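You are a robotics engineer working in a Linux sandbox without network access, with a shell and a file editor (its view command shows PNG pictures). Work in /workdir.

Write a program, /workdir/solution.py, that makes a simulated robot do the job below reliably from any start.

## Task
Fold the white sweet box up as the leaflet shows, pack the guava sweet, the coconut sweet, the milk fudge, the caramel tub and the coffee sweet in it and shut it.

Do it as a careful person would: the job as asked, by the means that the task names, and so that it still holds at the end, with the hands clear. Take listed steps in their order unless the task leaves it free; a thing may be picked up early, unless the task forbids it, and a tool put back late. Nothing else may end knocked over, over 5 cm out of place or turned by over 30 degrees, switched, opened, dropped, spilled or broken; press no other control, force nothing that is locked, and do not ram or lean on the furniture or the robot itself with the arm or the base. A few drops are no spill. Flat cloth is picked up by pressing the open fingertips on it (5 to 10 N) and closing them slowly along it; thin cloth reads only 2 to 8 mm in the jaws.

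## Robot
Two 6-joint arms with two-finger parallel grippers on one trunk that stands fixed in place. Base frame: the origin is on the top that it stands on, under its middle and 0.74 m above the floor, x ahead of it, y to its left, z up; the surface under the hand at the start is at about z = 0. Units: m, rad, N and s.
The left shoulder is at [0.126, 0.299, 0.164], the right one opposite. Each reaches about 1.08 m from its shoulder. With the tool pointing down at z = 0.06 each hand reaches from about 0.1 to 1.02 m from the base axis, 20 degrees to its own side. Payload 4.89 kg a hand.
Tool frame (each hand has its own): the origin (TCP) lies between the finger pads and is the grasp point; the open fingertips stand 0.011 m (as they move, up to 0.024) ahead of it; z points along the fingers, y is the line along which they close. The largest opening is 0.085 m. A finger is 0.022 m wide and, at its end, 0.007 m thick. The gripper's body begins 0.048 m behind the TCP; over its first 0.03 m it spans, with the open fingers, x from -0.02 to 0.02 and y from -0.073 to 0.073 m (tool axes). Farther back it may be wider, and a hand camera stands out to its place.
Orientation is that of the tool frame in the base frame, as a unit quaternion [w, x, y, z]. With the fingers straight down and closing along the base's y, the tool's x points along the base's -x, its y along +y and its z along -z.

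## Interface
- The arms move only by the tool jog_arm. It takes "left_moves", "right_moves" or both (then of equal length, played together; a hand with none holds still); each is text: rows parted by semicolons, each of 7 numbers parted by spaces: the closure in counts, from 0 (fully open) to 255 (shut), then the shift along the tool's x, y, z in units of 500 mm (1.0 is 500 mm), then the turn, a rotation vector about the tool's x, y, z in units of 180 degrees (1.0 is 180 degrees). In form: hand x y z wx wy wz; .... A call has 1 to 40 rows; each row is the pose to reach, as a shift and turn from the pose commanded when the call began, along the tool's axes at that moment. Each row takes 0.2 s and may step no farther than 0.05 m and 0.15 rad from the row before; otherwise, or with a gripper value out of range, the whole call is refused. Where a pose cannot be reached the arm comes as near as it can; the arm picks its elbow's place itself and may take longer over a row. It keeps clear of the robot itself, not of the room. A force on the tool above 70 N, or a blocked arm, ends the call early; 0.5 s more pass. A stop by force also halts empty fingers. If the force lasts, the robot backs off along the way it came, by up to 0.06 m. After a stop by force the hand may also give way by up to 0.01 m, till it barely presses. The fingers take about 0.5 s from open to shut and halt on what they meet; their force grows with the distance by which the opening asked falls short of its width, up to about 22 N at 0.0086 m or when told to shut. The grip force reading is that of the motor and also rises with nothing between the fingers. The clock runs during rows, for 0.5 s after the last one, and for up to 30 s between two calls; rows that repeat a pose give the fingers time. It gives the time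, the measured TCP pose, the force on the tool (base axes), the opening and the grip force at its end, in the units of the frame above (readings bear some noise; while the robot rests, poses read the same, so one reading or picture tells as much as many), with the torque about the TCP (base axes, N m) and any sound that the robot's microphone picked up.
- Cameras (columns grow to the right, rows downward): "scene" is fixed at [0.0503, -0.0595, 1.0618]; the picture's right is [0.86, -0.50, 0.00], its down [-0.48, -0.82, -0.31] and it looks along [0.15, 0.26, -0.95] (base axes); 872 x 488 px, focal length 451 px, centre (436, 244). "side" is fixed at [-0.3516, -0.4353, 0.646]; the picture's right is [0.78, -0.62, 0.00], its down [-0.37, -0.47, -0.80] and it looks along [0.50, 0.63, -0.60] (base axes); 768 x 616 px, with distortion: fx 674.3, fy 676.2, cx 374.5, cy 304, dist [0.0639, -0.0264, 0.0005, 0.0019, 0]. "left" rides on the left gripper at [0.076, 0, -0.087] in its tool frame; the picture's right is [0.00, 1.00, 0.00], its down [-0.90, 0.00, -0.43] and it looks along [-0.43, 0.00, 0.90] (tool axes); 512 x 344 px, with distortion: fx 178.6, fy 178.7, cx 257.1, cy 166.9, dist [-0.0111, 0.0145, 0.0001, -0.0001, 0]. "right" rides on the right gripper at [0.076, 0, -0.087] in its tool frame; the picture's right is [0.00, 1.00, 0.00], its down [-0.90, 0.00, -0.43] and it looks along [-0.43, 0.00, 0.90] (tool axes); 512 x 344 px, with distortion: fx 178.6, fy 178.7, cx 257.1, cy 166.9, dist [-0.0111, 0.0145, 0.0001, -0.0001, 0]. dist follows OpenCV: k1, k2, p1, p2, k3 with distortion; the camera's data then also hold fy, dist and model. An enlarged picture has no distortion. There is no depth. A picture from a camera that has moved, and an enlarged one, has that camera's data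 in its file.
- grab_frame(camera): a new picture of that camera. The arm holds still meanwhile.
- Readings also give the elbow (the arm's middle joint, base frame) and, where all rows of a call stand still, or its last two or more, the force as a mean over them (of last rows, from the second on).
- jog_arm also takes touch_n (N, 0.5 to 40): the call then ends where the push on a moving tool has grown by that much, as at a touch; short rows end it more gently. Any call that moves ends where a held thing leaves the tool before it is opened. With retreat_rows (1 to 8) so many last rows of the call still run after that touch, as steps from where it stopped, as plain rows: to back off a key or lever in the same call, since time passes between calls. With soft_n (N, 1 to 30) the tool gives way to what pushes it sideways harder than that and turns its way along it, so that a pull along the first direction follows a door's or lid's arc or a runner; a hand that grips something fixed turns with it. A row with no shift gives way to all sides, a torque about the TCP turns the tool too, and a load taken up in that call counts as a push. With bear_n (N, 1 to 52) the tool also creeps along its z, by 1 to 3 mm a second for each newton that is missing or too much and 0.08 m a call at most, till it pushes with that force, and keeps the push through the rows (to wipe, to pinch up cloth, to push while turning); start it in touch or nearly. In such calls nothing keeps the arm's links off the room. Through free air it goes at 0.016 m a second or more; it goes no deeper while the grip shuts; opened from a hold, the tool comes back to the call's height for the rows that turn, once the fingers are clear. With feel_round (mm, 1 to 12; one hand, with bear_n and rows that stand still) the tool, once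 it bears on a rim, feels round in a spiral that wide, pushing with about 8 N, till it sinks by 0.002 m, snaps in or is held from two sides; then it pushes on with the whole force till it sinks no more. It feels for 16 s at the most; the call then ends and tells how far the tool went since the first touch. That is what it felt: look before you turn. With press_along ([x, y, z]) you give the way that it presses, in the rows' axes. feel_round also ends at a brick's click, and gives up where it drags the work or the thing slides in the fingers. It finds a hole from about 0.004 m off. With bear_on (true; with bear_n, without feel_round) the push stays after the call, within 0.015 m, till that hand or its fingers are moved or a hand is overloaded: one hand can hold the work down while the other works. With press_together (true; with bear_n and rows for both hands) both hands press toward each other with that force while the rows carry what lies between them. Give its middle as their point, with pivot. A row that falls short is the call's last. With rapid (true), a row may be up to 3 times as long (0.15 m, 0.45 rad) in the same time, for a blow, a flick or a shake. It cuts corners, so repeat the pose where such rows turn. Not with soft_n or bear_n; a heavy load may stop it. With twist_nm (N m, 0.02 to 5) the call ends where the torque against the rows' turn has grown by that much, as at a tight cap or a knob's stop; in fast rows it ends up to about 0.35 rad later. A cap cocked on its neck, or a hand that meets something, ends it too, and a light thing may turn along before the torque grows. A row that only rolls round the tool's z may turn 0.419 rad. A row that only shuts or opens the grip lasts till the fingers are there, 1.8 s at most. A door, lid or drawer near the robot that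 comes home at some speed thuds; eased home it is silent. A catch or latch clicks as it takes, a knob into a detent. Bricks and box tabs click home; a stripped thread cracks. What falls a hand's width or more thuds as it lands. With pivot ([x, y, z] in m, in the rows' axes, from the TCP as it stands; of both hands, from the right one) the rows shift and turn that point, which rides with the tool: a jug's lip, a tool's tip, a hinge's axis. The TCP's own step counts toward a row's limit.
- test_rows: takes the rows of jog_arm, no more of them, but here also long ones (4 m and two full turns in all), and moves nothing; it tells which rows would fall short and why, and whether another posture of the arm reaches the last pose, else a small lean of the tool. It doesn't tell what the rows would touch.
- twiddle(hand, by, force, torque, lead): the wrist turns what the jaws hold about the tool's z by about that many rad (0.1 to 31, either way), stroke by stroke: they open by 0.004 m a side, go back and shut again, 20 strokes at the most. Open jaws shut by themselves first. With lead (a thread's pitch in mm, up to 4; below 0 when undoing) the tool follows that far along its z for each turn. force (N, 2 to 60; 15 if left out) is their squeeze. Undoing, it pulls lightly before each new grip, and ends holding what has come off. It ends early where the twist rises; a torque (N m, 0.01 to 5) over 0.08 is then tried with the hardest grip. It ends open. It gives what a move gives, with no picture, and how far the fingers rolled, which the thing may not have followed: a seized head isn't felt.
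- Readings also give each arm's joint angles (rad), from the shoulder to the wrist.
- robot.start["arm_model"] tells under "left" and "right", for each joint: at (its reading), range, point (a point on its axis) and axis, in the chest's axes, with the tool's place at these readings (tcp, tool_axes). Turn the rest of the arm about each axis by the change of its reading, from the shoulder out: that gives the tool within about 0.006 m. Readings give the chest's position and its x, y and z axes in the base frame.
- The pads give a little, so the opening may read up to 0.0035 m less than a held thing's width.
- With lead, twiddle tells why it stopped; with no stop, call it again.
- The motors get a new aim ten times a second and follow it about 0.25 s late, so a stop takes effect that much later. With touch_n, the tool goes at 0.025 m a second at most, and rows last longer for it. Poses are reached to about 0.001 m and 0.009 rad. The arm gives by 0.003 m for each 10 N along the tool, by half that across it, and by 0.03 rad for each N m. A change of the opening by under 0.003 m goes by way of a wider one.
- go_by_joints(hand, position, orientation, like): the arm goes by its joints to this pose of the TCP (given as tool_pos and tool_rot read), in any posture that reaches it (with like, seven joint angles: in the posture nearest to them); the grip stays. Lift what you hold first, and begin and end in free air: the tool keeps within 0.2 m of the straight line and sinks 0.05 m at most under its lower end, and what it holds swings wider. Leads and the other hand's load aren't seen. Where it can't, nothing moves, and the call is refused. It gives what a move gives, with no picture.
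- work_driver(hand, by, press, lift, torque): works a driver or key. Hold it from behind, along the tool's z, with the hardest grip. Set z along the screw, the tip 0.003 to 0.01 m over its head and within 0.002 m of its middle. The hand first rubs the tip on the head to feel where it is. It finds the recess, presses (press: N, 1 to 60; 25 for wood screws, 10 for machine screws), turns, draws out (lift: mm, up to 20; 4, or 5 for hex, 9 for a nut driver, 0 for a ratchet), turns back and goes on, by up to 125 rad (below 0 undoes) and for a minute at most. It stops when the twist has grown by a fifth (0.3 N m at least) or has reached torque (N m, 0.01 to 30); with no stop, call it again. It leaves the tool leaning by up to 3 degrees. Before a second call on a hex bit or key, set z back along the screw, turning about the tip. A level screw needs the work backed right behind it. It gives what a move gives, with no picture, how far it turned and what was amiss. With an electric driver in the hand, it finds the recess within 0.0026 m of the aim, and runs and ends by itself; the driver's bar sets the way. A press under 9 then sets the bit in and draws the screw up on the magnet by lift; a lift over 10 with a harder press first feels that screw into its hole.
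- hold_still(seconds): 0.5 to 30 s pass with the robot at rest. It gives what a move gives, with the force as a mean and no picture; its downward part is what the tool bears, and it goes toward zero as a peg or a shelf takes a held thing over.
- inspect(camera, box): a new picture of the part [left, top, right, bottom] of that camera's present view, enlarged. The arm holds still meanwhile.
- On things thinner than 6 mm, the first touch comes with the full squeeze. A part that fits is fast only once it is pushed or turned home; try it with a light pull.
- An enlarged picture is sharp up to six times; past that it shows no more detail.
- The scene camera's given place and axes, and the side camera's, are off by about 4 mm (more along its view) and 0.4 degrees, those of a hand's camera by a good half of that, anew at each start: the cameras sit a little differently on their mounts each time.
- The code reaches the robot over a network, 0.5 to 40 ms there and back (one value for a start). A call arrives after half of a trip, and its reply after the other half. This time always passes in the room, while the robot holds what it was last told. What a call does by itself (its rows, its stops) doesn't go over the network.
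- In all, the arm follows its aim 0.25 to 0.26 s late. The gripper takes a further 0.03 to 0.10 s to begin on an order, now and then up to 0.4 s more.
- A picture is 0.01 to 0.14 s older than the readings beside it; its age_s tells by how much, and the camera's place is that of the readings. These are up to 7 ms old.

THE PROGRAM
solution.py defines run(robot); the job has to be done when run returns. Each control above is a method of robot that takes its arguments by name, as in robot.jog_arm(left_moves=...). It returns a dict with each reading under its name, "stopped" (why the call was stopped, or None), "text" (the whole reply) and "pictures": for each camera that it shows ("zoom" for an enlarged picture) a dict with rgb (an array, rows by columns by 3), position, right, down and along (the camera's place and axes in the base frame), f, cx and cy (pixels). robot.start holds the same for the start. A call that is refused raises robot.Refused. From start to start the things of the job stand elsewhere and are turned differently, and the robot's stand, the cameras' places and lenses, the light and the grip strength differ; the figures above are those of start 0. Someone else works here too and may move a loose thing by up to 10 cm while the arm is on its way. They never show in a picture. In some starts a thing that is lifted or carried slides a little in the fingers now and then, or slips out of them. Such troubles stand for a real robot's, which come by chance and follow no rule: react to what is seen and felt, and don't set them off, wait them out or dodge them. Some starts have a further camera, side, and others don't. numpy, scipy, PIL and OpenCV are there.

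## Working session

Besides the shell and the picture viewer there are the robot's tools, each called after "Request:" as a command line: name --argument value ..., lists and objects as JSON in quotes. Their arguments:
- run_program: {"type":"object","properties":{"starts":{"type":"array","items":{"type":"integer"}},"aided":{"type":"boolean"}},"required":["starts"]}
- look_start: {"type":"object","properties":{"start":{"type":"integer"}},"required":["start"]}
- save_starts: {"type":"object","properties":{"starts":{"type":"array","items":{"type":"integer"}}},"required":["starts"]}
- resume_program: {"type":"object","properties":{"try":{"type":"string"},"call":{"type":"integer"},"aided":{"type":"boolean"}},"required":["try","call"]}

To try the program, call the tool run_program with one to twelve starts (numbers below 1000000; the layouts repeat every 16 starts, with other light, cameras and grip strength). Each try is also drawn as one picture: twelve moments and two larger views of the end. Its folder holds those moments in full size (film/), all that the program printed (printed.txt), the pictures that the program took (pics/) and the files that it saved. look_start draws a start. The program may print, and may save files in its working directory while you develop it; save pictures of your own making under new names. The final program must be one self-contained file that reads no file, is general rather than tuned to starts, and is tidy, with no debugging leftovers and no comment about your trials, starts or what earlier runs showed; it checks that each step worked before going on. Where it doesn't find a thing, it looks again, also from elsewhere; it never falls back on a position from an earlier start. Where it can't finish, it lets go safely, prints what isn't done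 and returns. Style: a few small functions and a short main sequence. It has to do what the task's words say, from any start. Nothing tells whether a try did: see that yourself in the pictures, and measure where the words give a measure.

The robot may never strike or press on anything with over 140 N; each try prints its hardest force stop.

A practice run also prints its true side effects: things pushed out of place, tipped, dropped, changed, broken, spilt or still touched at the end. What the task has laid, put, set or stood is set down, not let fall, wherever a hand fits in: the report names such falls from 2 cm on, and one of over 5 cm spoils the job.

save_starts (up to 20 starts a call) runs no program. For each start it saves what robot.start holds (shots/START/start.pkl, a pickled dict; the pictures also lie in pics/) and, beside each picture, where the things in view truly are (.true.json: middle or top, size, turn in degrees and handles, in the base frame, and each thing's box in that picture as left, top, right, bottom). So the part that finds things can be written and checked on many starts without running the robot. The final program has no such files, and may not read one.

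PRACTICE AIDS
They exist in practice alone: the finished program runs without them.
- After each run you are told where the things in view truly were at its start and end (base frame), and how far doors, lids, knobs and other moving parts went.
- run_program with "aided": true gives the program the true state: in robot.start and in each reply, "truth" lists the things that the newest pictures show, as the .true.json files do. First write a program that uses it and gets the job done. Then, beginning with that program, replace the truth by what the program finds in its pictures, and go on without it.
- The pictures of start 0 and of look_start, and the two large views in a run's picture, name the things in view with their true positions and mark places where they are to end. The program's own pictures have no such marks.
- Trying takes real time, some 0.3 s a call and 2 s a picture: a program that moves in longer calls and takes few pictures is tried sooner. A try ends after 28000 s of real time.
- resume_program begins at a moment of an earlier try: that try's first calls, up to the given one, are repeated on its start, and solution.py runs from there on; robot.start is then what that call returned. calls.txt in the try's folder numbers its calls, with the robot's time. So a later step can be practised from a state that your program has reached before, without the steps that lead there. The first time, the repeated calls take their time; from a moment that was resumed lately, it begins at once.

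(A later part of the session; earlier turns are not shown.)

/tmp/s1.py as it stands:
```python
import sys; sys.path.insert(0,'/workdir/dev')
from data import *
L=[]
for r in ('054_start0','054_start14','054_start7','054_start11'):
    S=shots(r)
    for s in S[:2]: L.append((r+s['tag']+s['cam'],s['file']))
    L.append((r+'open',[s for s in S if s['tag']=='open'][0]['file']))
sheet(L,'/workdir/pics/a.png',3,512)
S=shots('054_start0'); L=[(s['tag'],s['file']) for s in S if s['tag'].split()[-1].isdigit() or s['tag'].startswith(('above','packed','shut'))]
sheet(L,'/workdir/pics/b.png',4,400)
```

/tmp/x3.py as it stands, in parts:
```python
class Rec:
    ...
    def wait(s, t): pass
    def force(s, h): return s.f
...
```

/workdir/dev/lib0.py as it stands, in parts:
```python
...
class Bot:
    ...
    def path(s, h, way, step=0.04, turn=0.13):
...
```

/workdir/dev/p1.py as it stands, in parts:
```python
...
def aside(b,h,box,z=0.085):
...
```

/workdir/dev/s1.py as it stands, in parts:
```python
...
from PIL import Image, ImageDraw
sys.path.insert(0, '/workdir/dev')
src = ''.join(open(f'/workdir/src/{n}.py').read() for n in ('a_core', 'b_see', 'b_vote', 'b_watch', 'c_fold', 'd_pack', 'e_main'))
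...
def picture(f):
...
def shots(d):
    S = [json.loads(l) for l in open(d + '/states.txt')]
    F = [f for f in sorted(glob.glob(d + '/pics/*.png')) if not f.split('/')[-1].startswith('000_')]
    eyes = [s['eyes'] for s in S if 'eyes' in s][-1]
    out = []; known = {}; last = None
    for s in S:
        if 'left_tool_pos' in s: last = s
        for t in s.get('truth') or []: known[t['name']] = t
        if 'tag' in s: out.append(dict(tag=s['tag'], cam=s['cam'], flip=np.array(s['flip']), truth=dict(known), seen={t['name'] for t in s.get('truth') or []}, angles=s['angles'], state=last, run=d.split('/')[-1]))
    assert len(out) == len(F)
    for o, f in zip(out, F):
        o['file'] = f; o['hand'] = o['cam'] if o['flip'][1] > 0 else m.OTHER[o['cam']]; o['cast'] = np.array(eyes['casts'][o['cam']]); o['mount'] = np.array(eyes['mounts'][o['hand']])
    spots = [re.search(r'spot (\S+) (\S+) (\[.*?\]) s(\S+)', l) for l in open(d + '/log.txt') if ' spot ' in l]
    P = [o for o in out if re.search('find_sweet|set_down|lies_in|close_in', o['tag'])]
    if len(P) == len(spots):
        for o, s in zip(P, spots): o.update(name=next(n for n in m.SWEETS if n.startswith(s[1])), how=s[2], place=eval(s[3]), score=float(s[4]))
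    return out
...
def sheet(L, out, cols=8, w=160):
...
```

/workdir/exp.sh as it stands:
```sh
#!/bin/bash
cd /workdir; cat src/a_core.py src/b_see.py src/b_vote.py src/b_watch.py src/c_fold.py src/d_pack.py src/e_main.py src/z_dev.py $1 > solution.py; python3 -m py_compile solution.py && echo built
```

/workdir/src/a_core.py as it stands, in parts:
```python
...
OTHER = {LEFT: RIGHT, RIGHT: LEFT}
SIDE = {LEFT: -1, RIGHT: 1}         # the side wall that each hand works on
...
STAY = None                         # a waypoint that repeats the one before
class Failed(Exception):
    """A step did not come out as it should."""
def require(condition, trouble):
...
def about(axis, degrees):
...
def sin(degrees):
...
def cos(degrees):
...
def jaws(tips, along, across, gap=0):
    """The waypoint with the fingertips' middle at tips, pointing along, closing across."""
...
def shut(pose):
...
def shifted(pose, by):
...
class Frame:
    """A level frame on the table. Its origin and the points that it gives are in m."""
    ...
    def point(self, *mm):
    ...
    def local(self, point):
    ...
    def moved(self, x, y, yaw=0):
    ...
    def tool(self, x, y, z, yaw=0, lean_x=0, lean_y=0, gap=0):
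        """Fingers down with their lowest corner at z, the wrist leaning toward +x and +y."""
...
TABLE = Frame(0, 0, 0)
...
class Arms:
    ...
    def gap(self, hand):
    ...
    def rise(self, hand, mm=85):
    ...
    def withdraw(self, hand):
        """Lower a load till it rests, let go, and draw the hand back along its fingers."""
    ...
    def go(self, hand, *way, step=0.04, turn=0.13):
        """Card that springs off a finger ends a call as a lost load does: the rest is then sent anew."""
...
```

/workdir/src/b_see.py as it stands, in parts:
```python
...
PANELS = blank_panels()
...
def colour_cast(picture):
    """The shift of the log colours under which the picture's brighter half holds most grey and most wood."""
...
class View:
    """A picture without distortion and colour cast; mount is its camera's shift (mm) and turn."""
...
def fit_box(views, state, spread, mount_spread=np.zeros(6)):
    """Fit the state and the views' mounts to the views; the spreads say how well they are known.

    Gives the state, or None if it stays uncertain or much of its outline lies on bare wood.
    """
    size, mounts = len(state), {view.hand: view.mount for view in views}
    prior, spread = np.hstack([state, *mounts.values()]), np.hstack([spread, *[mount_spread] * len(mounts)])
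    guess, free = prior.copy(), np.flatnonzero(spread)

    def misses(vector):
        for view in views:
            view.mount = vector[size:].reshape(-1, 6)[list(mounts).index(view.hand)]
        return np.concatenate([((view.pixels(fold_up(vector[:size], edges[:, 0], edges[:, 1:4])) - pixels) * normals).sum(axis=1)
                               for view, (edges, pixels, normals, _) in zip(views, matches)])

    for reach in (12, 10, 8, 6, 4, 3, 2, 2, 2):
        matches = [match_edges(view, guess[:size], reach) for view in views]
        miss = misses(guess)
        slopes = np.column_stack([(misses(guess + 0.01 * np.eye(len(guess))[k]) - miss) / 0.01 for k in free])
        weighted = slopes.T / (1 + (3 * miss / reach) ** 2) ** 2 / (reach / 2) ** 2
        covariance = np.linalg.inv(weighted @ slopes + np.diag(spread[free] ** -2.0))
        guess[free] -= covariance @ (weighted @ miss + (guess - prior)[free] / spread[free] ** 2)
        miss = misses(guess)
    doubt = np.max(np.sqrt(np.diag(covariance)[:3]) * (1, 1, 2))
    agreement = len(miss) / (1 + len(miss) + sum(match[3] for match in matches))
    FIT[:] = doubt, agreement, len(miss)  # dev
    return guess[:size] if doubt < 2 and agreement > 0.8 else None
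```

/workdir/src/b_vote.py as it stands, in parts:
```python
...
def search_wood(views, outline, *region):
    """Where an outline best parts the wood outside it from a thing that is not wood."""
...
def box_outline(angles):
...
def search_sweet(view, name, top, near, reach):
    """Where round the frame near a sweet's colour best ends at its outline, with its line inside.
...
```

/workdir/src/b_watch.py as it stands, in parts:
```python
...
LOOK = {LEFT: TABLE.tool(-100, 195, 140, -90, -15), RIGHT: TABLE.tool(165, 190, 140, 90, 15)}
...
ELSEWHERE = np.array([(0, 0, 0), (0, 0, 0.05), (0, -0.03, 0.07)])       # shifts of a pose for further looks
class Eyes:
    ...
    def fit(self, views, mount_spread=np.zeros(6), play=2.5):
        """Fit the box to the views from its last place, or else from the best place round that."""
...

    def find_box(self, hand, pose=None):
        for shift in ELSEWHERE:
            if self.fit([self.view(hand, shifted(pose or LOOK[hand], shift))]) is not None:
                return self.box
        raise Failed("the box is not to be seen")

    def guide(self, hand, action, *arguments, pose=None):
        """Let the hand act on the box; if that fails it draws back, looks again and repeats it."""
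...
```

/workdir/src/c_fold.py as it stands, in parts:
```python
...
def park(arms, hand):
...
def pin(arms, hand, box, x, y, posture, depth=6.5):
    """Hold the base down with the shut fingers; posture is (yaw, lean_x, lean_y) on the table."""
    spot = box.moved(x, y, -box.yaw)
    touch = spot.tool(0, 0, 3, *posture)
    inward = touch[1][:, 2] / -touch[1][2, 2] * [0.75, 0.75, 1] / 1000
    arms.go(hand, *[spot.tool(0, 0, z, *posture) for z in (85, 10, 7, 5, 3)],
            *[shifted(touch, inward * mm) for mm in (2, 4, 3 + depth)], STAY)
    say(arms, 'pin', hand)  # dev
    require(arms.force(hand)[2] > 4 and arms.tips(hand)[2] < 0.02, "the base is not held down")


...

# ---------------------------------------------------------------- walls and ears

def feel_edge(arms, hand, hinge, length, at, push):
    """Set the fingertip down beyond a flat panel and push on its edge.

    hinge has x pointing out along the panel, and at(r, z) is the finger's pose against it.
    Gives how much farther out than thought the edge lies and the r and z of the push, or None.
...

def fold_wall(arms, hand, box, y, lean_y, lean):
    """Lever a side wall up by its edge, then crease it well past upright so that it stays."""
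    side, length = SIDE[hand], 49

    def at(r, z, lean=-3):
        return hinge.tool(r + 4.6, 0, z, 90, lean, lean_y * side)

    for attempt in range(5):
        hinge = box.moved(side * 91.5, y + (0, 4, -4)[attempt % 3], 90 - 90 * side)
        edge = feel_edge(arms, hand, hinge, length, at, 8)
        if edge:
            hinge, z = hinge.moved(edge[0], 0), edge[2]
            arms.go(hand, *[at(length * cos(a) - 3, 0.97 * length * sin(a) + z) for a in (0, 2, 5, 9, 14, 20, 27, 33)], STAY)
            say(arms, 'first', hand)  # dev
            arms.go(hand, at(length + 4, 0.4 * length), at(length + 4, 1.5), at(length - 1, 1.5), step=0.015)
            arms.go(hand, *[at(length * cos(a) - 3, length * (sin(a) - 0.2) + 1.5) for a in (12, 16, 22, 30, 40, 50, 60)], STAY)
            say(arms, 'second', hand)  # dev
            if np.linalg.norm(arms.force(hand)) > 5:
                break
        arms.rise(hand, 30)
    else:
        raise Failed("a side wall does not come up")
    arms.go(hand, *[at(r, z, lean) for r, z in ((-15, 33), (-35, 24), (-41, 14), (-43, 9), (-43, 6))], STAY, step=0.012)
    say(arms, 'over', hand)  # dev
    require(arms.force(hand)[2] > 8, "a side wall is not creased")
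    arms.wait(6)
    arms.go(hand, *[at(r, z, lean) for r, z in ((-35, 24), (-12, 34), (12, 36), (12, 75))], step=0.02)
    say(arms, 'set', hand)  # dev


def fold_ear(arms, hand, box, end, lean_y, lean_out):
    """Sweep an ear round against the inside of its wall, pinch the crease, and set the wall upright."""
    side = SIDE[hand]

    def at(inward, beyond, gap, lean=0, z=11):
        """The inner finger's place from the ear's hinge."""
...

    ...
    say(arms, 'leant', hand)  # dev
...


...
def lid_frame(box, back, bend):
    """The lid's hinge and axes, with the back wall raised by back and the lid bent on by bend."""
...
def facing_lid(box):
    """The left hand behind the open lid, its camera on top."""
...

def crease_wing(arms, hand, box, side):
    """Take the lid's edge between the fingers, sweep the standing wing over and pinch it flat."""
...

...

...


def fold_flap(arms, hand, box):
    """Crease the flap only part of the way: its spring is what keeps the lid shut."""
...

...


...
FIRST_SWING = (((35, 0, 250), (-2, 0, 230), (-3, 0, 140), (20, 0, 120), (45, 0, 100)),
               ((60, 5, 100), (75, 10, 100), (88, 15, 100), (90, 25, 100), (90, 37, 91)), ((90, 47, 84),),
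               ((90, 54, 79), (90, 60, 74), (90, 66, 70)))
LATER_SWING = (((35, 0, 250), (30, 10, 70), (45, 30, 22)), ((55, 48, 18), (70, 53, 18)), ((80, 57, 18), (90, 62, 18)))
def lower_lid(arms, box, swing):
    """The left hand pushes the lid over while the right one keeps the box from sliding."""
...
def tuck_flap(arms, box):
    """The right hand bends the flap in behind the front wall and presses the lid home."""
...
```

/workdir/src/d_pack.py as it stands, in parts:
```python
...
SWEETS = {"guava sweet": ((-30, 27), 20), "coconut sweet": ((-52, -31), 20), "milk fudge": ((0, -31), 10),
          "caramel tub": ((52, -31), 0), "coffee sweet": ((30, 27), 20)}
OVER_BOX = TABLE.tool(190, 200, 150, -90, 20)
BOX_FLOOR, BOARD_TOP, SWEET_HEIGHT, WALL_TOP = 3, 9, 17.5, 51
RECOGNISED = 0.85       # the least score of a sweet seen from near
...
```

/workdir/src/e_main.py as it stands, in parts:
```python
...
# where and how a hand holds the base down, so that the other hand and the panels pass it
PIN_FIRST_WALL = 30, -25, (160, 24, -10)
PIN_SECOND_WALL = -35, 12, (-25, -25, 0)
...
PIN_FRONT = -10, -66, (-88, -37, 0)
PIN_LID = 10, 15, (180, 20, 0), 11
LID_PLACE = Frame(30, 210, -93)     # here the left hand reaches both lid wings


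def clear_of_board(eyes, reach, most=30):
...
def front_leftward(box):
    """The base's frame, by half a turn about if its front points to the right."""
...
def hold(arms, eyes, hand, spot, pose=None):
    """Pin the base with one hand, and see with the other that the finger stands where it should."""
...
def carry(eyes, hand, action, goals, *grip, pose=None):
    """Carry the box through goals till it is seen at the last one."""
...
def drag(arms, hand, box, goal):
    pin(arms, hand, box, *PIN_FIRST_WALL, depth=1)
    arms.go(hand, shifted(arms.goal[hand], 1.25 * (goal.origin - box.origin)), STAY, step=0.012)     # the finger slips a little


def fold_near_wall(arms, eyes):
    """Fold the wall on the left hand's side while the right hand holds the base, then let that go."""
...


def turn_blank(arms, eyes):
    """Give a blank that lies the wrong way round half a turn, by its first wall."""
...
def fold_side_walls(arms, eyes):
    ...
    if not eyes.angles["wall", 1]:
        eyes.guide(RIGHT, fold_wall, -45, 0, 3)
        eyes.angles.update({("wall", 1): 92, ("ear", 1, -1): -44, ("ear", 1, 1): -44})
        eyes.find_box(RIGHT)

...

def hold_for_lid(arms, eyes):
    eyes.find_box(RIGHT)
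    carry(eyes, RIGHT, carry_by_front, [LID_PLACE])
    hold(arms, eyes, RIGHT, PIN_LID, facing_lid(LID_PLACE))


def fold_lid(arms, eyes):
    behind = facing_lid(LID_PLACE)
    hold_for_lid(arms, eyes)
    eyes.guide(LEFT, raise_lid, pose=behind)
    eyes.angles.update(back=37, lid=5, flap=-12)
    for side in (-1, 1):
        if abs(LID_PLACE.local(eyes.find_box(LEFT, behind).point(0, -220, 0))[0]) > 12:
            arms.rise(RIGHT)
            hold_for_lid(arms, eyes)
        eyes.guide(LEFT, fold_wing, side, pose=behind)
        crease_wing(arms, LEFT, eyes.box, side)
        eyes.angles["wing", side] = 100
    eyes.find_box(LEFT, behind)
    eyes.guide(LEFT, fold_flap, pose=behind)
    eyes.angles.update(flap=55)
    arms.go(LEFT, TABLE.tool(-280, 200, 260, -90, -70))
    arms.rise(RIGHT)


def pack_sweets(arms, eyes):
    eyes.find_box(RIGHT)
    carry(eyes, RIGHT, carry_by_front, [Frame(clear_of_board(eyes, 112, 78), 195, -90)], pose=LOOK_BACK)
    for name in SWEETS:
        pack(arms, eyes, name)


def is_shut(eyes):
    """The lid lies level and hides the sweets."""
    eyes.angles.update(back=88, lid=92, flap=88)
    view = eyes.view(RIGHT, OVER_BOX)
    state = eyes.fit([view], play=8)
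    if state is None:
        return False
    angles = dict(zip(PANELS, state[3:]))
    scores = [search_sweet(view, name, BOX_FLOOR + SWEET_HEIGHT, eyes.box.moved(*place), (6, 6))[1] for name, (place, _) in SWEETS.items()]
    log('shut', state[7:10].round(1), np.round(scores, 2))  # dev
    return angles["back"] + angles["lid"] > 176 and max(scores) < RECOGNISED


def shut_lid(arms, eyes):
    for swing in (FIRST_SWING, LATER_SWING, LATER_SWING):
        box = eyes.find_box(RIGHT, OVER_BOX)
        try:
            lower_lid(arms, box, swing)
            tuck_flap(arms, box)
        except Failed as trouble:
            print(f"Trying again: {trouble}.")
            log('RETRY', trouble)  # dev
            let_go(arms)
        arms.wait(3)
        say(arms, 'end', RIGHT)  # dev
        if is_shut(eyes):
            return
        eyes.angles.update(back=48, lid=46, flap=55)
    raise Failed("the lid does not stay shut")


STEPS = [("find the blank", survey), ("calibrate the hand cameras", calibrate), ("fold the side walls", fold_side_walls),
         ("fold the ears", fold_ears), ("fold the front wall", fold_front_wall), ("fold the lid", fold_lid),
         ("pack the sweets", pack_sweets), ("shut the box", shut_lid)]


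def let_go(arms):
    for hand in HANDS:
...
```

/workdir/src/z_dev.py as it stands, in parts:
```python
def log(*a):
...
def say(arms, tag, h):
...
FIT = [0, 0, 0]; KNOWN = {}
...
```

View /tmp/a.png

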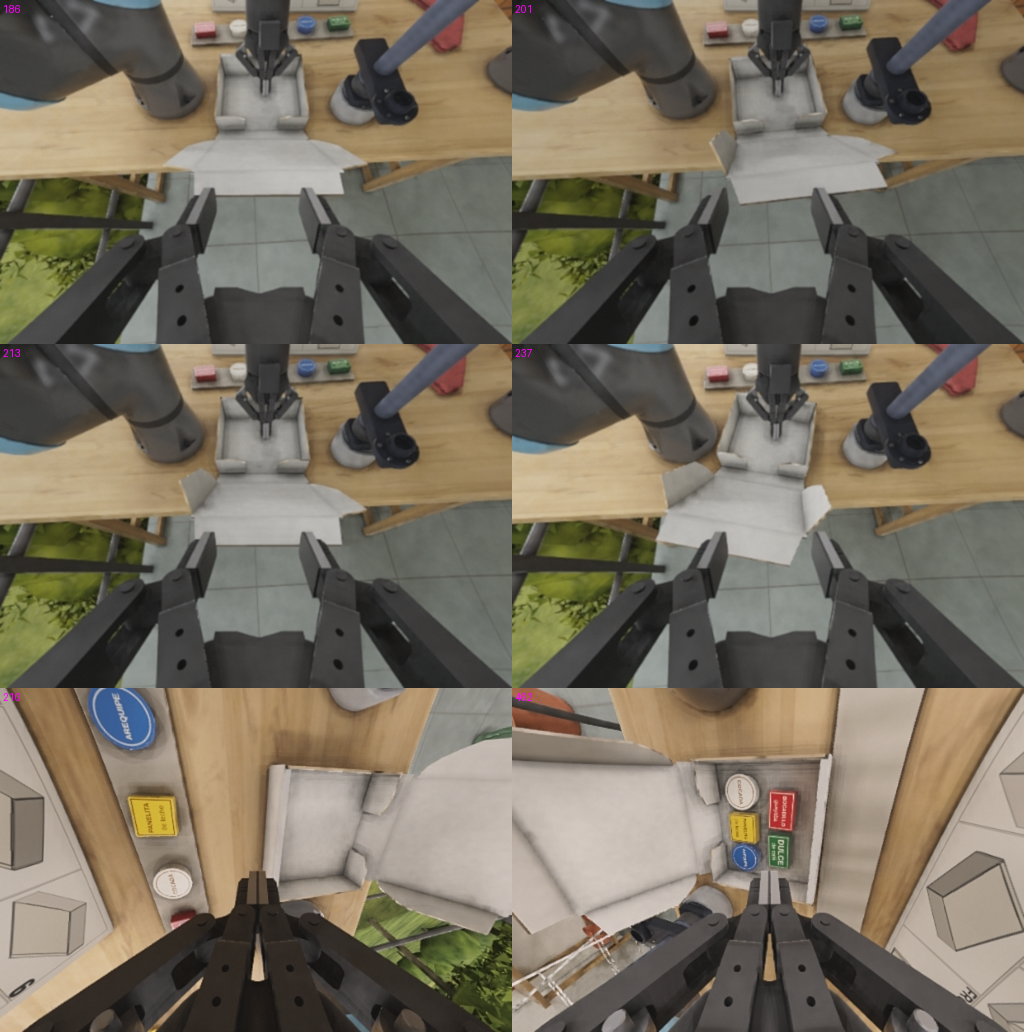

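Request:
resume_program --try "075_start322" --call 161 --aided true

```text
start 322: the program ran to its end; ended at 337 s after 3 calls; force stops 0; side effects: sweet box is still touched; sweet box lid is still touched; sweet box right dust is still touched; picture: runs/078_start322/film.png
truly, at the start (base frame, m): white sweet box middle [0.011, 0.196, 0.002], turned 162.0 degrees; guava sweet middle [0.248, 0.346, 0.018], turned -84.0 degrees; white sweet box inside top [0.011, 0.194, 0.003], turned 162.0 degrees; coconut sweet middle [0.251, 0.256, 0.018], turned -88.0 degrees; milk fudge middle [0.254, 0.166, 0.018], turned -94.0 degrees; caramel tub middle [0.257, 0.076, 0.018], turned -88.0 degrees; coffee sweet middle [0.259, -0.014, 0.018], turned -85.0 degrees; sweet box leaflet middle [0.437, 0.12, 0.133], turned -93.0 degrees; yellow face cloth middle [0.306, 0.663, 0.02], its own corners [[0.208, 0.677, 0.003], [0.285, 0.605, 0.003], [0.479, 0.682, 0.003], [0.275, 0.773, 0.005]], 34% lying open; sweets board middle [0.254, 0.166, 0.005], turned -88.0 degrees
truly, at the end (base frame, m): white sweet box middle [0.026, 0.207, 0.001], turned 93.0 degrees; guava sweet middle [0.248, 0.346, 0.018], turned -84.0 degrees; white sweet box inside top [0.024, 0.207, 0.003], turned 93.0 degrees; coconut sweet middle [0.251, 0.256, 0.018], turned -88.0 degrees; milk fudge middle [0.254, 0.166, 0.018], turned -94.0 degrees; caramel tub middle [0.257, 0.076, 0.018], turned -88.0 degrees; coffee sweet middle [0.259, -0.014, 0.018], turned -85.0 degrees; white sweet box inner wall middle [0.103, 0.212, 0.027], turned to 90.0 degrees (shut 90.0, open 0.0); white sweet box right lid wing middle [-0.138, 0.275, 0.107], turned to 120.1 degrees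 (shut 90.0, open 0.0); white sweet box front wall middle [0.11, 0.212, 0.026], turned to 89.4 degrees (shut 90.0, open 0.0); white sweet box wall top middle [0.107, 0.212, 0.051], turned to 89.2 degrees (shut 90.0, open 0.0); white sweet box left front ear middle [0.111, 0.15, 0.026], turned to 89.6 degrees (shut 90.0, open 0.0); white sweet box left side middle [0.032, 0.116, 0.026], turned to 90.2 degrees (shut 90.0, open 0.0); white sweet box right front ear middle [0.103, 0.274, 0.026], turned to 89.6 degrees (shut 90.0, open 0.0); white sweet box right side middle [0.021, 0.298, 0.026], turned to 90.2 degrees (shut 90.0, open 0.0); white sweet box lid flap middle [-0.209, 0.193, 0.169], turned to -14.4 degrees (shut 90.0, open 0.0)
truly, parts that move: white sweet box left lid wing turns from 90 (shut) to 0 (open) degrees: 0 at the start, 0 to 0.1 on the way, 0.1 at the end; white sweet box left back ear turns from 90 (shut) to 0 (open) degrees: 0 at the start, -78.9 to 172 on the way, 91.5 at the end; white sweet box left front ear turns from 90 (shut) to 0 (open) degrees: -0 at the start, -78.9 to 172 on the way, 89.6 at the end; white sweet box left side turns from 90 (shut) to 0 (open) degrees: 0 at the start, 0 to 161.4 on the way, 90.2 at the end; white sweet box front wall turns from 90 (shut) to 0 (open) degrees: -0 at the start, -0 to 90.6 on the way, 89.4 at the end; white sweet box wall top turns from 90 (shut) to 0 (open) degrees: -0 at the start, -0 to 97.7 on the way, 89.2 at the end; white sweet box inner wall turns from 90 (shut) to 0 (open) degrees: -0 at the start, -0 to 109 on the way, 90 at the end; white sweet box back wall turns from 90 (shut) to 0 (open) degrees: -0 at the start, -0.5 to 90.6 on the way, 40 at the end
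```

Request:
resume_program --try "075_start322" --call 193 --aided true

```text
start 322: the program ran to its end; ended at 410 s after 3 calls; force stops 0; side effects: sweet box is still touched; sweet box left dust is still touched; picture: runs/079_start322/film.png
truly, at the start (base frame, m): white sweet box middle [0.011, 0.196, 0.002], turned 162.0 degrees; guava sweet middle [0.248, 0.346, 0.018], turned -84.0 degrees; white sweet box inside top [0.011, 0.194, 0.003], turned 162.0 degrees; coconut sweet middle [0.251, 0.256, 0.018], turned -88.0 degrees; milk fudge middle [0.254, 0.166, 0.018], turned -94.0 degrees; caramel tub middle [0.257, 0.076, 0.018], turned -88.0 degrees; coffee sweet middle [0.259, -0.014, 0.018], turned -85.0 degrees; sweet box leaflet middle [0.437, 0.12, 0.133], turned -93.0 degrees; yellow face cloth middle [0.306, 0.663, 0.02], its own corners [[0.208, 0.677, 0.003], [0.285, 0.605, 0.003], [0.479, 0.682, 0.003], [0.275, 0.773, 0.005]], 34% lying open; sweets board middle [0.254, 0.166, 0.005], turned -88.0 degrees
truly, at the end (base frame, m): white sweet box middle [0.031, 0.22, 0.001], turned 77.0 degrees; guava sweet middle [0.248, 0.346, 0.018], turned -84.0 degrees; white sweet box inside top [0.029, 0.221, 0.003], turned 77.0 degrees; coconut sweet middle [0.251, 0.256, 0.018], turned -88.0 degrees; milk fudge middle [0.254, 0.166, 0.018], turned -94.0 degrees; caramel tub middle [0.257, 0.076, 0.018], turned -88.0 degrees; white sweet box inner wall middle [0.106, 0.203, 0.027], turned to 90.6 degrees (shut 90.0, open 0.0); white sweet box left lid wing middle [-0.16, 0.162, 0.095], turned to 53.0 degrees (shut 90.0, open 0.0); white sweet box front wall middle [0.113, 0.202, 0.026], turned to 89.4 degrees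 (shut 90.0, open 0.0); white sweet box wall top middle [0.11, 0.202, 0.051], turned to 88.5 degrees (shut 90.0, open 0.0); white sweet box left side middle [0.011, 0.131, 0.026], turned to 90.1 degrees (shut 90.0, open 0.0); white sweet box right side middle [0.051, 0.309, 0.026], turned to 90.2 degrees (shut 90.0, open 0.0); white sweet box left back ear middle [-0.061, 0.175, 0.026], turned to 91.3 degrees (shut 90.0, open 0.0); white sweet box right back ear middle [-0.033, 0.3, 0.026], turned to 91.6 degrees (shut 90.0, open 0.0); white sweet box back wall middle [-0.072, 0.243, 0.014], turned to 30.6 degrees (shut 90.0, open 0.0); white sweet box lid flap middle [-0.219, 0.276, 0.148], turned to -14.3 degrees (shut 90.0, open 0.0)
truly, parts that move: white sweet box inner wall turns from 90 (shut) to 0 (open) degrees: 90 at the start, 90 to 91.1 on the way, 90.6 at the end; white sweet box right lid wing turns from 90 (shut) to 0 (open) degrees: 120.1 at the start, 68.2 to 120.1 on the way, 68.2 at the end; white sweet box front wall turns from 90 (shut) to 0 (open) degrees: 89.4 at the start, 89.4 to 89.5 on the way, 89.4 at the end; white sweet box wall top turns from 90 (shut) to 0 (open) degrees: 89.2 at the start, 88.5 to 89.5 on the way, 88.5 at the end; white sweet box left side turns from 90 (shut) to 0 (open) degrees: 90.2 at the start, 90.1 to 90.2 on the way, 90.1 at the end; white sweet box right side turns from 90 (shut) to 0 (open) degrees: 90.2 at the start, 90.2 to 90.2 on the way, 90.2 at the end; white sweet box lid flap turns from 90 (shut) to 0 (open) degrees: -14.4 at the start, -17.4 to -14.3 on the way, -14.3 at the end; white sweet box left back ear turns from 90 (shut) to 0 (open) degrees: 91.5 at the start, 91.3 to 91.5 on the way, 91.3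 at the end
```

```bash
cd /workdir && for d in 078 079; do head -1 runs/${d}_start322/log.txt | tr '|' '\n' | grep -E "contact|width|tool_pos" | tr '\n' ' '; echo; sed -n 2p runs/${d}_start322/log.txt; done; grep -h "pin r" runs/06[1-9]*/log.txt runs/076*/log.txt | grep -E "p=\[5[0-9],(19|20)" | sed -E 's/.*F=//; s/ w=.*//' | tr '\n' ' '; python3 - <<'E'
import sys; sys.path.insert(0,'dev')
from s1 import *
L=[]
for d in ('078','079'):
    for c in ('left','right'):
        L.append((d+c,sorted(glob.glob(f'runs/{d}_start322/pics/*_{c}.png'))[-1]))
sheet(L,'/tmp/a.png',cols=2,w=512)
E
```

```text
 left_tool_pos: [-0.1831, 0.2996, 0.1406]   left_contact_force: [-2.9, 5.7, 3.8]   left_grip_width: 0.0082   right_tool_pos: [0.049, 0.199, 0.0285]   right_contact_force: [-2.6, -11.4, 36.3]   right_grip_width: 0.0  
scene BOX [26, 207, 1] -87 t0; fw=89; iw=90; lf=-14; lfe=90; ls=90; rfe=90; rlw=120; rs=90; wt=89
 left_tool_pos: [-0.1891, 0.1419, 0.1403]   left_contact_force: [-2.3, -7.3, 2.9]   left_grip_width: 0.0118   right_tool_pos: [0.0503, 0.2047, 0.0286]   right_contact_force: [0.2, 6.4, 30.8]   right_grip_width: 0.0  
scene BOX [31, 220, 1] -103 t0; bw=31; fw=89; iw=91; l=14; lbe=91; lf=-14; llw=53; ls=90; rbe=92; rs=90; wt=88
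[5.2,-8.3,34.7] [5.7,-8.2,34.6] [5.5,-7.7,34.6] [3.2,-11.0,33.6] [1.9,-9.2,34.5] [6.4,-7.7,31.9] [3.6,-14.0,36.0] [4.9,-8.2,34.7] [4.6,-9.3,34.4] [4.9,-9.0,35.1] [4.6,-7.3,35.0] [5.5,-8.9,34.8] [4.5,-13.7,36.1] [5.0,-8.4,32.9] [4.8,-9.6,35.5] [2.6,-8.1,35.4] [4.0,-7.8,34.7] [5.9,-9.7,34.4] [3.2,-5.2,31.5] [6.4,-13.1,38.0] 
```

View /tmp/a.png

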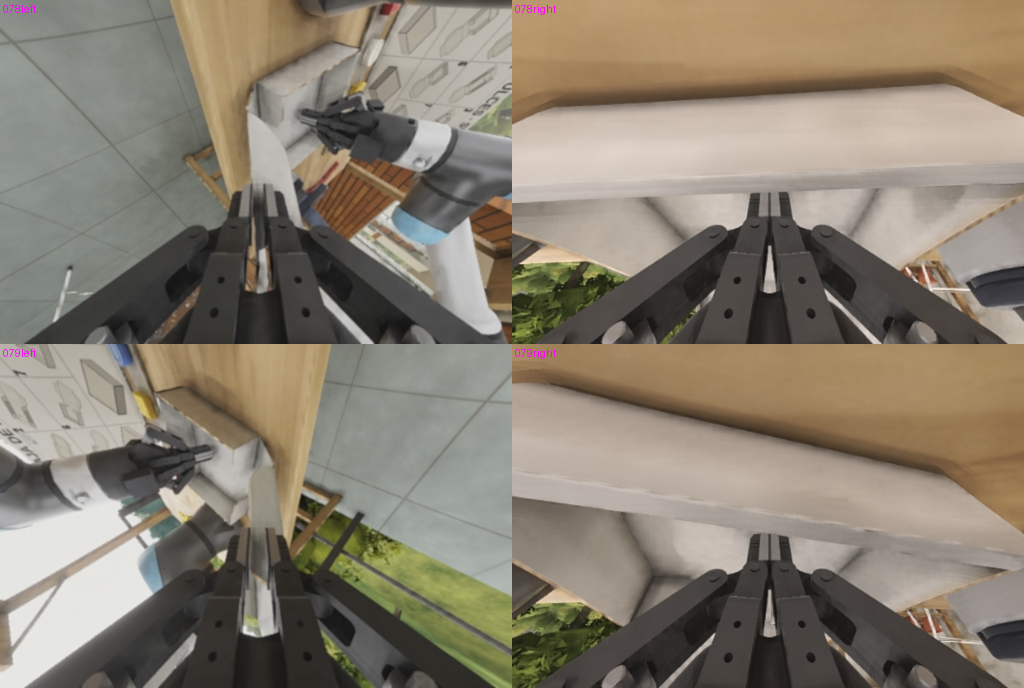

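```bash
cd /workdir && cat > /tmp/t1.py <<'E'
import sys; sys.path.insert(0,'/workdir/dev')
from s1 import *
src2 = src.replace("FIT[:] = doubt, agreement, len(miss)  # dev","FIT[:] = doubt, agreement, len(miss), guess[:size]")
m = types.ModuleType('m'); m.FIT=[0,0,0,0]; exec('\n'.join(l for l in src2.split('\n') if not l.endswith('# dev')), m.__dict__)
def eyes_of(d):
    return [json.loads(l)['eyes'] for l in open(d+'/states.txt') if '"eyes"' in l][-1]
e=eyes_of('runs/076_start305')
for n in ('052','055','057'):
    v=m.View(picture(f'runs/075_start305/pics/{n}_left.png'),np.ones(3),np.array(e['casts']['left']),'left',np.array(e['mounts']['left']))
    for w in (0,25,50,75,92):
        ang=dict.fromkeys(m.PANELS,0); ang['wall',-1]=w
        a=np.array(list(ang.values())); sp=np.r_[50,50,20,np.where(a,2.5,0)]
        place,_=m.search_wood([v],m.box_outline(a),(29,190,0),(120,120,32),(10,10,4))
        s=m.fit_box([v],np.r_[place,a],sp)
        print(n,w,place.round(),np.round(m.FIT[:3],2),m.FIT[3][:3].round(1), s is not None)
e=eyes_of('runs/076_start322')
v=m.View(picture('runs/075_start322/pics/462_right.png'),np.ones(3),np.array(e['casts']['right']),'right',np.array(e['mounts']['right']))
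ang=dict(zip(m.PANELS,e['angles'])); ang.update(back=88,lid=92,flap=88); a=np.array(list(ang.values())); sp=np.r_[50,50,20,np.where(a,8,0)]
for p in ((83,194,-90),(100,194,-90),(130,194,-90)):
    s=m.fit_box([v],np.r_[p,a],sp); print(p,np.round(m.FIT[:3],2),m.FIT[3][:3].round(1),m.FIT[3][7:10].round(1))
    print([round(m.search_sweet(v,n,20.5,m.Frame(*p),(90,90))[1],2) for n in m.SWEETS])
print('shut ones')
for d in sorted(glob.glob('runs/075_start3*')+glob.glob('runs/071_start*')):
    f=sorted(glob.glob(d+'/pics/*_left.png')+glob.glob(d+'/pics/*_right.png'))[-1]; p=picture(f); cam=f.split('_')[-1][:-4]
    first=[g for g in sorted(glob.glob(d+f'/pics/*_{cam}.png')) if '/000_' not in g][0]
    flip=np.array([1,1 if cam=='right' else -1,1])
    v=m.View(p,flip,m.colour_cast(picture(first)),'right')
    print(d[-8:],[round(m.search_sweet(v,n,20.5,m.Frame(84,195,-90),(90,90))[1],2) for n in m.SWEETS])
E
python3 /tmp/t1.py 2>&1 | sed 's/np.float[0-9]*//g'; grep -h "press" runs/06[1-9]*/log.txt runs/070*/log.txt runs/076*/log.txt | sed -E 's/.*\] (press[0-9]) .*F=\[[-0-9.]+,[-0-9.]+,([-0-9.]+)\].*/\1 \2/' | awk '{a[$1]=a[$1]" "$2} END{for(k in a) print k, a[k]}'
```

```text
052 0 [ 72. 182.  -8.] [  0.41   0.52 107.  ] [ 69.3 186.   -6.8] False
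052 25 [ 76. 186.  -8.] [  0.36   0.64 106.  ] [ 69.2 186.1  -6.8] False
052 50 [ 68. 182.  -7.] [  0.42   0.97 153.  ] [ 69.3 185.9  -6.7] True
052 75 [ 72. 183.  -8.] [  0.4    0.99 106.  ] [ 69.3 186.1  -6.8] True
052 92 [ 53. 186.  -4.] [  0.67   0.95 110.  ] [ 54.5 186.3  -6.2] True
055 0 [80. 67. -8.] [ 1.02  0.51 80.  ] [87.  70.8 -5.7] False
055 25 [ 80. 180.  -6.] [ 1.04  0.42 76.  ] [ 81.1 186.8  -9.6] False
055 50 [ 69. 187.  -7.] [  0.37   0.99 173.  ] [ 69.4 185.9  -6.6] True
055 75 [ 62. 200. -12.] [  0.69   0.98 119.  ] [ 61.4 193.5 -11.5] True
055 92 [ 50. 197.  -6.] [  0.64   0.9  145.  ] [ 51.9 190.6  -6.5] True
057 0 [ 73. 184.  -8.] [  0.67   0.46 129.  ] [ 69.4 185.9  -6.6] False
057 25 [ 80. 182.  -7.] [ 1.    0.44 81.  ] [ 80.8 189.5  -9.7] False
057 50 [ 69. 182.  -7.] [  0.42   1.   211.  ] [ 69.8 184.7  -6.3] True
057 75 [ 68. 183.  -6.] [  0.55   0.99 133.  ] [ 69.4 185.9  -6.6] True
057 92 [ 45. 157.  -6.] [  2.37   0.96 164.  ] [ 47.3 158.8  -6.3] False
(83, 194, -90) [  0.65   0.88 163.  ] [ 47.1 196.1 -89. ] [87.2 91.  88. ]
[(1.84), (1.39), (1.03), (1.45), (1.56)]
(100, 194, -90) [ 5.48  0.8  93.  ] [ 97.3 193.5 -89.6] [88.3 91.8 88. ]
[(1.78), (1.39), (1.05), (1.45), (1.54)]
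(130, 194, -90) [  0.53   0.96 112.  ] [130.  195.6 -89.8] [96.5 91.8 88. ]
[(1.78), (1.39), (1.05), (1.45), (1.54)]
shut ones
start202 [(0.17), (0.5), (0.39), (0.11), (0.17)]
start204 [(0.22), (0.55), (0.27), (0.12), (0.25)]
start206 [(0.34), (0.57), (0.45), (0.15), (0.26)]
start207 [(0.3), (0.54), (0.49), (0.14), (0.18)]
start209 [(0.25), (0.49), (0.42), (0.09), (0.18)]
start210 [(0.25), (0.51), (0.43), (0.11), (0.14)]
start212 [(0.31), (0.55), (0.33), (0.16), (0.31)]
start213 [(0.27), (0.52), (0.46), (0.09), (0.19)]
start214 [(0.26), (0.56), (0.47), (0.13), (0.23)]
start215 [(0.27), (0.55), (0.48), (0.13), (0.21)]
start304 [(0.24), (0.54), (0.3), (0.09), (0.17)]
start305 [(0.05), (0.5), (0.17), (0.06), (0.05)]
start307 [(0.25), (0.54), (0.4), (0.08), (0.23)]
start309 [(0.17), (0.53), (0.29), (0.13), (0.3)]
start311 [(0.31), (0.52), (0.5), (0.14), (0.26)]
start312 [(0.34), (0.53), (0.49), (0.2), (0.23)]
start313 [(0.3), (0.56), (0.45), (0.12), (0.26)]
start315 [(0.23), (0.55), (0.45), (0.1), (0.32)]
start317 [(0.25), (0.53), (0.39), (0.1), (0.28)]
start318 [(0.24), (0.57), (0.29), (0.12), (0.25)]
start319 [(0.2), (0.5), (0.25), (0.07), (0.14)]
start322 [(1.83), (1.32), (1.0), (1.42), (1.48)]
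press0  0.3 0.3 0.1 0.5 0.5 1.0 1.1 0.1 -0.4 0.3 1.1 1.7 0.1 1.0 0.9
press2  0.1 0.2 0.2 1.0 2.4 0.0 1.0 1.0 0.3 0.7 -0.1 1.0 0.3 1.1 0.3
press5  0.0 -0.4 0.5 0.0 0.1 0.2 -0.5 0.7 -0.7 0.2 1.2 0.2 0.6 1.3 0.5
```

```bash
cd /workdir && mkdir -p old/src_075 && cp src/* old/src_075/ && python3 - <<'E'
def sub(p, *pairs):
    s=open(p).read()
    for a,b in pairs:
        assert s.count(a)==1,(p,a,s.count(a))
        s=s.replace(a,b)
    open(p,'w').write(s)

s=open('src/c_fold.py').read()
old=s[s.index('def fold_wall('):s.index('def fold_ear(')]
new='''def lever_wall(arms, hand, hinge, at):
    """Carry a wall's edge round on the finger's face; the finger gives way where it would shove the box."""
    radius = SIDE_WALL
    arms.go(hand, at(radius + 4, 0.4 * radius), at(radius + 4, 1.5), at(radius - 1, 1.5), step=0.015)
    for a in (12, 16, 22, 30, 40, 50, 60, 72):
        arms.go(hand, at(radius * cos(a) - 3, radius * sin(a) - 8.3), STAY)
        say(arms, f'lever{a} {radius:.1f}', hand)  # dev
        radius += max(arms.force(hand) @ hinge.axes @ (cos(a), 0, sin(a)) - 10, 0) / 4
    return np.linalg.norm(arms.force(hand)) > 2.5


def fold_wall(arms, hand, box, y, lean_y, lean):
    """Lever a side wall up by its edge, then crease it well past upright so that it stays."""
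    side = SIDE[hand]

    def at(r, z, lean=-3):
        return hinge.tool(r + 4.6, 0, z, 90, lean, lean_y * side)

    for attempt in range(5):
        hinge = box.moved(side * 91.5, y + (0, 4, -4)[attempt % 3], 90 - 90 * side)
        edge = feel_edge(arms, hand, hinge, SIDE_WALL, at, 8)
        if edge:
            hinge, z = hinge.moved(edge[0], 0), edge[2]
            arms.go(hand, *[at(SIDE_WALL * cos(a) - 3, 0.97 * SIDE_WALL * sin(a) + z) for a in (0, 2, 5, 9, 14, 20, 27, 33)], STAY)
            say(arms, 'first', hand)  # dev
        if lever_wall(arms, hand, hinge, at):
            break
        arms.rise(hand, 30)
    else:
        raise Failed("a side wall does not come up")
    arms.go(hand, at(-15, 33, lean), STAY, step=0.012)
    say(arms, 'past', hand)  # dev
    require(np.linalg.norm(arms.force(hand)) < 12, "a side wall jams on the finger")
    arms.go(hand, *[at(r, z, lean) for r, z in ((-35, 24), (-41, 14), (-43, 9), (-43, 6))], STAY, step=0.012)
    say(arms, 'over', hand)  # dev
    require(arms.force(hand)[2] > 8, "a side wall is not creased")
    arms.wait(6)
    arms.go(hand, *[at(r, z, lean) for r, z in ((-35, 24), (-12, 34), (12, 36), (12, 75))], step=0.02)
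    say(arms, 'set', hand)  # dev


'''
old2=s[s.index('def crease_wing('):s.index('def fold_flap(')]
new2='''def crease_wing(arms, hand, box, side, low):
    """Take the lid's edge between the fingers, sweep the standing wing over and pinch it flat.

    Tells whether two layers of card lay between the fingers.
    """
    hinge, lid = lid_frame(box, 43, 5)
    along = lid @ about("z", side * 24)[:, 1]

    def at(inward, above, gap, off=0):
        """The upper finger's place from the wing's hinge; the free lid hangs about 20 mm lower."""
        tips = hinge + lid @ [side * (88 - inward), -118 - off, above - gap / 2] / 1000
        return jaws(tips, along, -side * lid[:, 2], gap)

    arms.go(hand, at(-20, 20, 33, 80), at(-34, low, 33, 20), at(-34, low, 33), STAY)
    say(arms, 'beside', hand)  # dev
    arms.go(hand, at(-6, low, 33), at(4, 32, 31), at(12, 29, 27), at(17, 25, 23), at(21, 20, 18), STAY, STAY, step=0.006)
    say(arms, 'swept', hand)  # dev
    arms.go(hand, at(21, 10, 10), shut(at(21, 4, 6)), STAY, STAY, STAY)
    say(arms, 'pinched', hand)  # dev
    creased = 4.6 < arms.gap(hand) < 7.8
    if creased:
        arms.wait(6)
    arms.go(hand, at(20, 20, 22), at(6, 22, 30), at(-10, 12, 40), at(-30, 6, 40), STAY, step=0.015)
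    arms.go(hand, at(-26, 16, 40, 80), facing_lid(box))
    say(arms, 'creased', hand)  # dev
    return creased


'''
sub('src/c_fold.py',(old,new),(old2,new2),
 ('# ---------------------------------------------------------------- walls and ears\n\n','# ---------------------------------------------------------------- walls and ears\n\nSIDE_WALL = 49\n\n\n'),
 ('"""Hold the base down with the shut fingers; posture is (yaw, lean_x, lean_y) on the table."""','"""Hold the base down with the fingertips; posture is (yaw, lean_x, lean_y, gap) on the table."""'))

sub('src/b_watch.py',('''    def find_box(self, hand, pose=None):
        for shift in ELSEWHERE:
            if self.fit([self.view(hand, shifted(pose or LOOK[hand], shift))]) is not None:
                return self.box
''','''    def find_box(self, hand, pose=None, guesses=({},)):
        """Guesses are the angles to try for a panel that may stand anyhow."""
        for shift in ELSEWHERE:
            view = self.view(hand, shifted(pose or LOOK[hand], shift))
            for guess in guesses:
                self.angles.update(guess)
                if self.fit([view]) is not None:
                    return self.box
'''))

s=open('src/e_main.py').read()
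sub('src/e_main.py',
 ('PIN_FIRST_WALL = 30, -25, (160, 24, -10)','PIN_FIRST_WALL = 30, -25, (160, 24, -10), 9.5'),
 ('PIN_LID = 10, 15, (180, 20, 0), 11','PIN_LID = 4, 15, (180, 20, 0, 70), 11'),
 ("LID_PLACE = Frame(30, 210, -93)     # here the left hand reaches both lid wings\n","LID_PLACE = Frame(30, 210, -93)     # here the left hand reaches both lid wings\nBEHIND_LID = facing_lid(LID_PLACE)\n"),
 ('pin(arms, hand, box, *PIN_FIRST_WALL, depth=1)','pin(arms, hand, box, *PIN_FIRST_WALL[:3], depth=1)'),
 (s[s.index('def fold_near_wall('):s.index('def turn_blank(')],'''def fold_side_wall(arms, eyes, hand, spot, *stroke):
    """Fold the wall on the hand's side while the other hand holds the base at spot."""
    side = SIDE[hand] * (-1 if eyes.box.yaw > 90 else 1)
    for _ in range(3):
        try:
            fold_wall(arms, hand, front_leftward(eyes.box), *stroke)
            return eyes.angles.update({("wall", side): 92, ("ear", side, -1): -44, ("ear", side, 1): -44})
        except Failed as trouble:
            print(f"Trying again: {trouble}.")
            log('RETRY', trouble)  # dev
            arms.withdraw(hand)
            arms.rise(OTHER[hand])
            eyes.find_box(hand, guesses=[{("wall", side): angle} for angle in (0, 50, 90)])
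            hold(arms, eyes, OTHER[hand], spot)
    raise Failed("a side wall does not get folded")


def fold_near_wall(arms, eyes):
    fold_side_wall(arms, eyes, LEFT, PIN_FIRST_WALL, 27, -13, 8)
    park(arms, RIGHT)


'''),
 ('''        eyes.guide(RIGHT, fold_wall, -45, 0, 3)
        eyes.angles.update({("wall", 1): 92, ("ear", 1, -1): -44, ("ear", 1, 1): -44})
''','''        fold_side_wall(arms, eyes, RIGHT, PIN_SECOND_WALL, -45, 0, 3)
'''),
 (s[s.index('def hold_for_lid('):s.index('def pack_sweets(')],'''def hold_for_lid(arms, eyes):
    eyes.find_box(RIGHT)
    carry(eyes, RIGHT, carry_by_front, [LID_PLACE])
    hold(arms, eyes, RIGHT, PIN_LID, BEHIND_LID)


def keep_straight(arms, eyes):
    """Set the box back if its lid has swung aside. Gives the angle by which it had turned."""
    before, box = eyes.box, eyes.find_box(LEFT, BEHIND_LID)
    if abs(LID_PLACE.local(box.point(0, -220, 0))[0]) > 12:
        arms.rise(RIGHT)
        hold_for_lid(arms, eyes)
    return abs(box.yaw - before.yaw)


def turn_in_wing(arms, eyes, side):
    """A crease counts only if the box did not give way to the finger."""
    eyes.guide(LEFT, fold_wing, side, pose=BEHIND_LID)
    eyes.angles["wing", side] = 100
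    for low in (4, -5, 11, 4, -5):
        creased = crease_wing(arms, LEFT, eyes.box, side, low)
        if keep_straight(arms, eyes) < 3 and creased:
            return
    raise Failed("a lid wing is not creased")


def fold_lid(arms, eyes):
    hold_for_lid(arms, eyes)
    eyes.guide(LEFT, raise_lid, pose=BEHIND_LID)
    eyes.angles.update(back=37, lid=5, flap=-12)
    keep_straight(arms, eyes)
    for side in (-1, 1):
        turn_in_wing(arms, eyes, side)
    eyes.guide(LEFT, fold_flap, pose=BEHIND_LID)
    eyes.angles.update(flap=55)
    arms.go(LEFT, TABLE.tool(-280, 200, 260, -90, -70))
    arms.rise(RIGHT)


'''),
 (s[s.index('def is_shut('):s.index('STEPS = ')],'''def is_shut(eyes):
    """The lid hides the sweets and lies level."""
    view = eyes.view(RIGHT, OVER_BOX)
    scores = [search_sweet(view, name, BOX_FLOOR + SWEET_HEIGHT, eyes.box, (108, 108))[1] for name in SWEETS]
    log('hidden', np.round(scores, 2))  # dev
    if max(scores) > RECOGNISED:
        return False
    eyes.angles.update(back=88, lid=92, flap=88)
    state = eyes.fit([view], play=8)
    if state is None:
        return False
    angles = dict(zip(PANELS, state[3:]))
    log('shut', state[7:10].round(1))  # dev
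    return angles["back"] + angles["lid"] > 176


def shut_lid(arms, eyes):
    swing, bend = FIRST_SWING, 5
    for _ in range(4):
        box = eyes.find_box(RIGHT, OVER_BOX)
        try:
            lower_lid(arms, box, swing)
            swing, bend = LATER_SWING, 46       # a lid that has once been down stays half bent
            tuck_flap(arms, box)
        except Failed as trouble:
            print(f"Trying again: {trouble}.")
            log('RETRY', trouble)  # dev
            let_go(arms)
        arms.wait(3)
        say(arms, 'end', RIGHT)  # dev
        if is_shut(eyes):
            return
        eyes.angles.update(back=48, lid=bend, flap=55)
    raise Failed("the lid does not stay shut")


'''))
E
cat > /tmp/x9.py <<'E'

del STEPS[3:]
E
./exp.sh /tmp/x9.py; grep -n "34.9 s" runs/076_start305/calls.txt;  grep -n "288.6 s" runs/076_start322/calls.txt
```

```text
built
20:20 34.9 s jog_arm
144:144 288.6 s jog_arm
```

Request:
resume_program --try "076_start305" --call 20 --aided true

```text
start 305: the program ran to its end; ended at 359 s after 264 calls; force stops 0; side effects: none; picture: runs/080_start305/film.png
truly, at the start (base frame, m): white sweet box middle [0.097, 0.189, 0.002], turned 177.0 degrees; guava sweet middle [0.315, 0.298, 0.018], turned -89.0 degrees; white sweet box inside top [0.097, 0.188, 0.003], turned 177.0 degrees; coconut sweet middle [0.311, 0.208, 0.018], turned -93.0 degrees; milk fudge middle [0.307, 0.118, 0.018], turned -99.0 degrees; caramel tub middle [0.302, 0.028, 0.018], turned -93.0 degrees; coffee sweet middle [0.298, -0.062, 0.018], turned -90.0 degrees; sweet box leaflet middle [0.509, 0.083, 0.133], turned -88.0 degrees; yellow face cloth middle [0.356, 0.613, 0.02], its own corners [[0.258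, 0.627, 0.003], [0.335, 0.556, 0.003], [0.529, 0.632, 0.003], [0.325, 0.723, 0.005]], 34% lying open; sweets board middle [0.307, 0.118, 0.005], turned -93.0 degrees
truly, at the end (base frame, m): white sweet box middle [0.026, 0.196, 0.002], turned 179.0 degrees; guava sweet middle [0.315, 0.298, 0.018], turned -89.0 degrees; white sweet box inside top [0.026, 0.194, 0.003], turned 179.0 degrees; coconut sweet middle [0.311, 0.208, 0.018], turned -93.0 degrees; milk fudge middle [0.307, 0.118, 0.018], turned -99.0 degrees; caramel tub middle [0.302, 0.028, 0.018], turned -93.0 degrees; coffee sweet middle [0.298, -0.062, 0.018], turned -90.0 degrees; white sweet box left side middle [0.143, 0.193, 0.002], turned to 0.3 degrees (shut 90.0, open 0.0); white sweet box left back ear middle [0.14, 0.085, 0.002], turned to 0.3 degrees (shut 90.0, open 0.0); white sweet box back wall middle [0.024, 0.087, 0.002], turned to 0.0 degrees (shut 90.0, open 0.0); white sweet box left front ear middle [0.145, 0.303, 0.002], turned to 0.2 degrees (shut 90.0, open 0.0); white sweet box front wall middle [0.029, 0.305, 0.002], turned to 0.3 degrees (shut 90.0, open 0.0); white sweet box right side middle [-0.078, 0.198, 0.023], turned to 59.1 degrees (shut 90.0, open 0.0); white sweet box right back ear middle [-0.08, 0.09, 0.023], turned to 0.2 degrees (shut 90.0, open 0.0); white sweet box left lid wing middle [0.127, -0.022, 0.002], turned to 0.0 degrees (shut 90.0, open 0.0); white sweet box lid middle [0.022, -0.016, 0.002], turned to -0.0 degrees (shut 90.0, open 0.0)
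truly, parts that move: white sweet box left lid wing turns from 90 (shut) to 0 (open) degrees: 0 at the start, 0 to 0 on the way, 0 at the end; white sweet box lid flap turns from 90 (shut) to 0 (open) degrees: 0 at the start, 0 to 0 on the way, 0 at the end; white sweet box lid turns from 90 (shut) to 0 (open) degrees: 0 at the start, -0.2 to 0 on the way, -0 at the end; white sweet box left back ear turns from 90 (shut) to 0 (open) degrees: 0 at the start, 0 to 0.4 on the way, 0.3 at the end; white sweet box left side turns from 90 (shut) to 0 (open) degrees: 0 at the start, 0 to 0.3 on the way, 0.3 at the end; white sweet box left front ear turns from 90 (shut) to 0 (open) degrees: -0 at the start, -0 to 0.2 on the way, 0.2 at the end; white sweet box front wall turns from 90 (shut) to 0 (open) degrees: -0 at the start, -0 to 0.3 on the way, 0.3 at the end; white sweet box back wall turns from 90 (shut) to 0 (open) degrees: -0 at the start, -0 to 0.2 on the way, 0 at the end
Trying again: a side wall jams on the finger.
Trying again: a side wall does not come up.
Trying again: a side wall does not come up.
Stopped: a side wall does not get folded. Not done: fold the side walls.
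```

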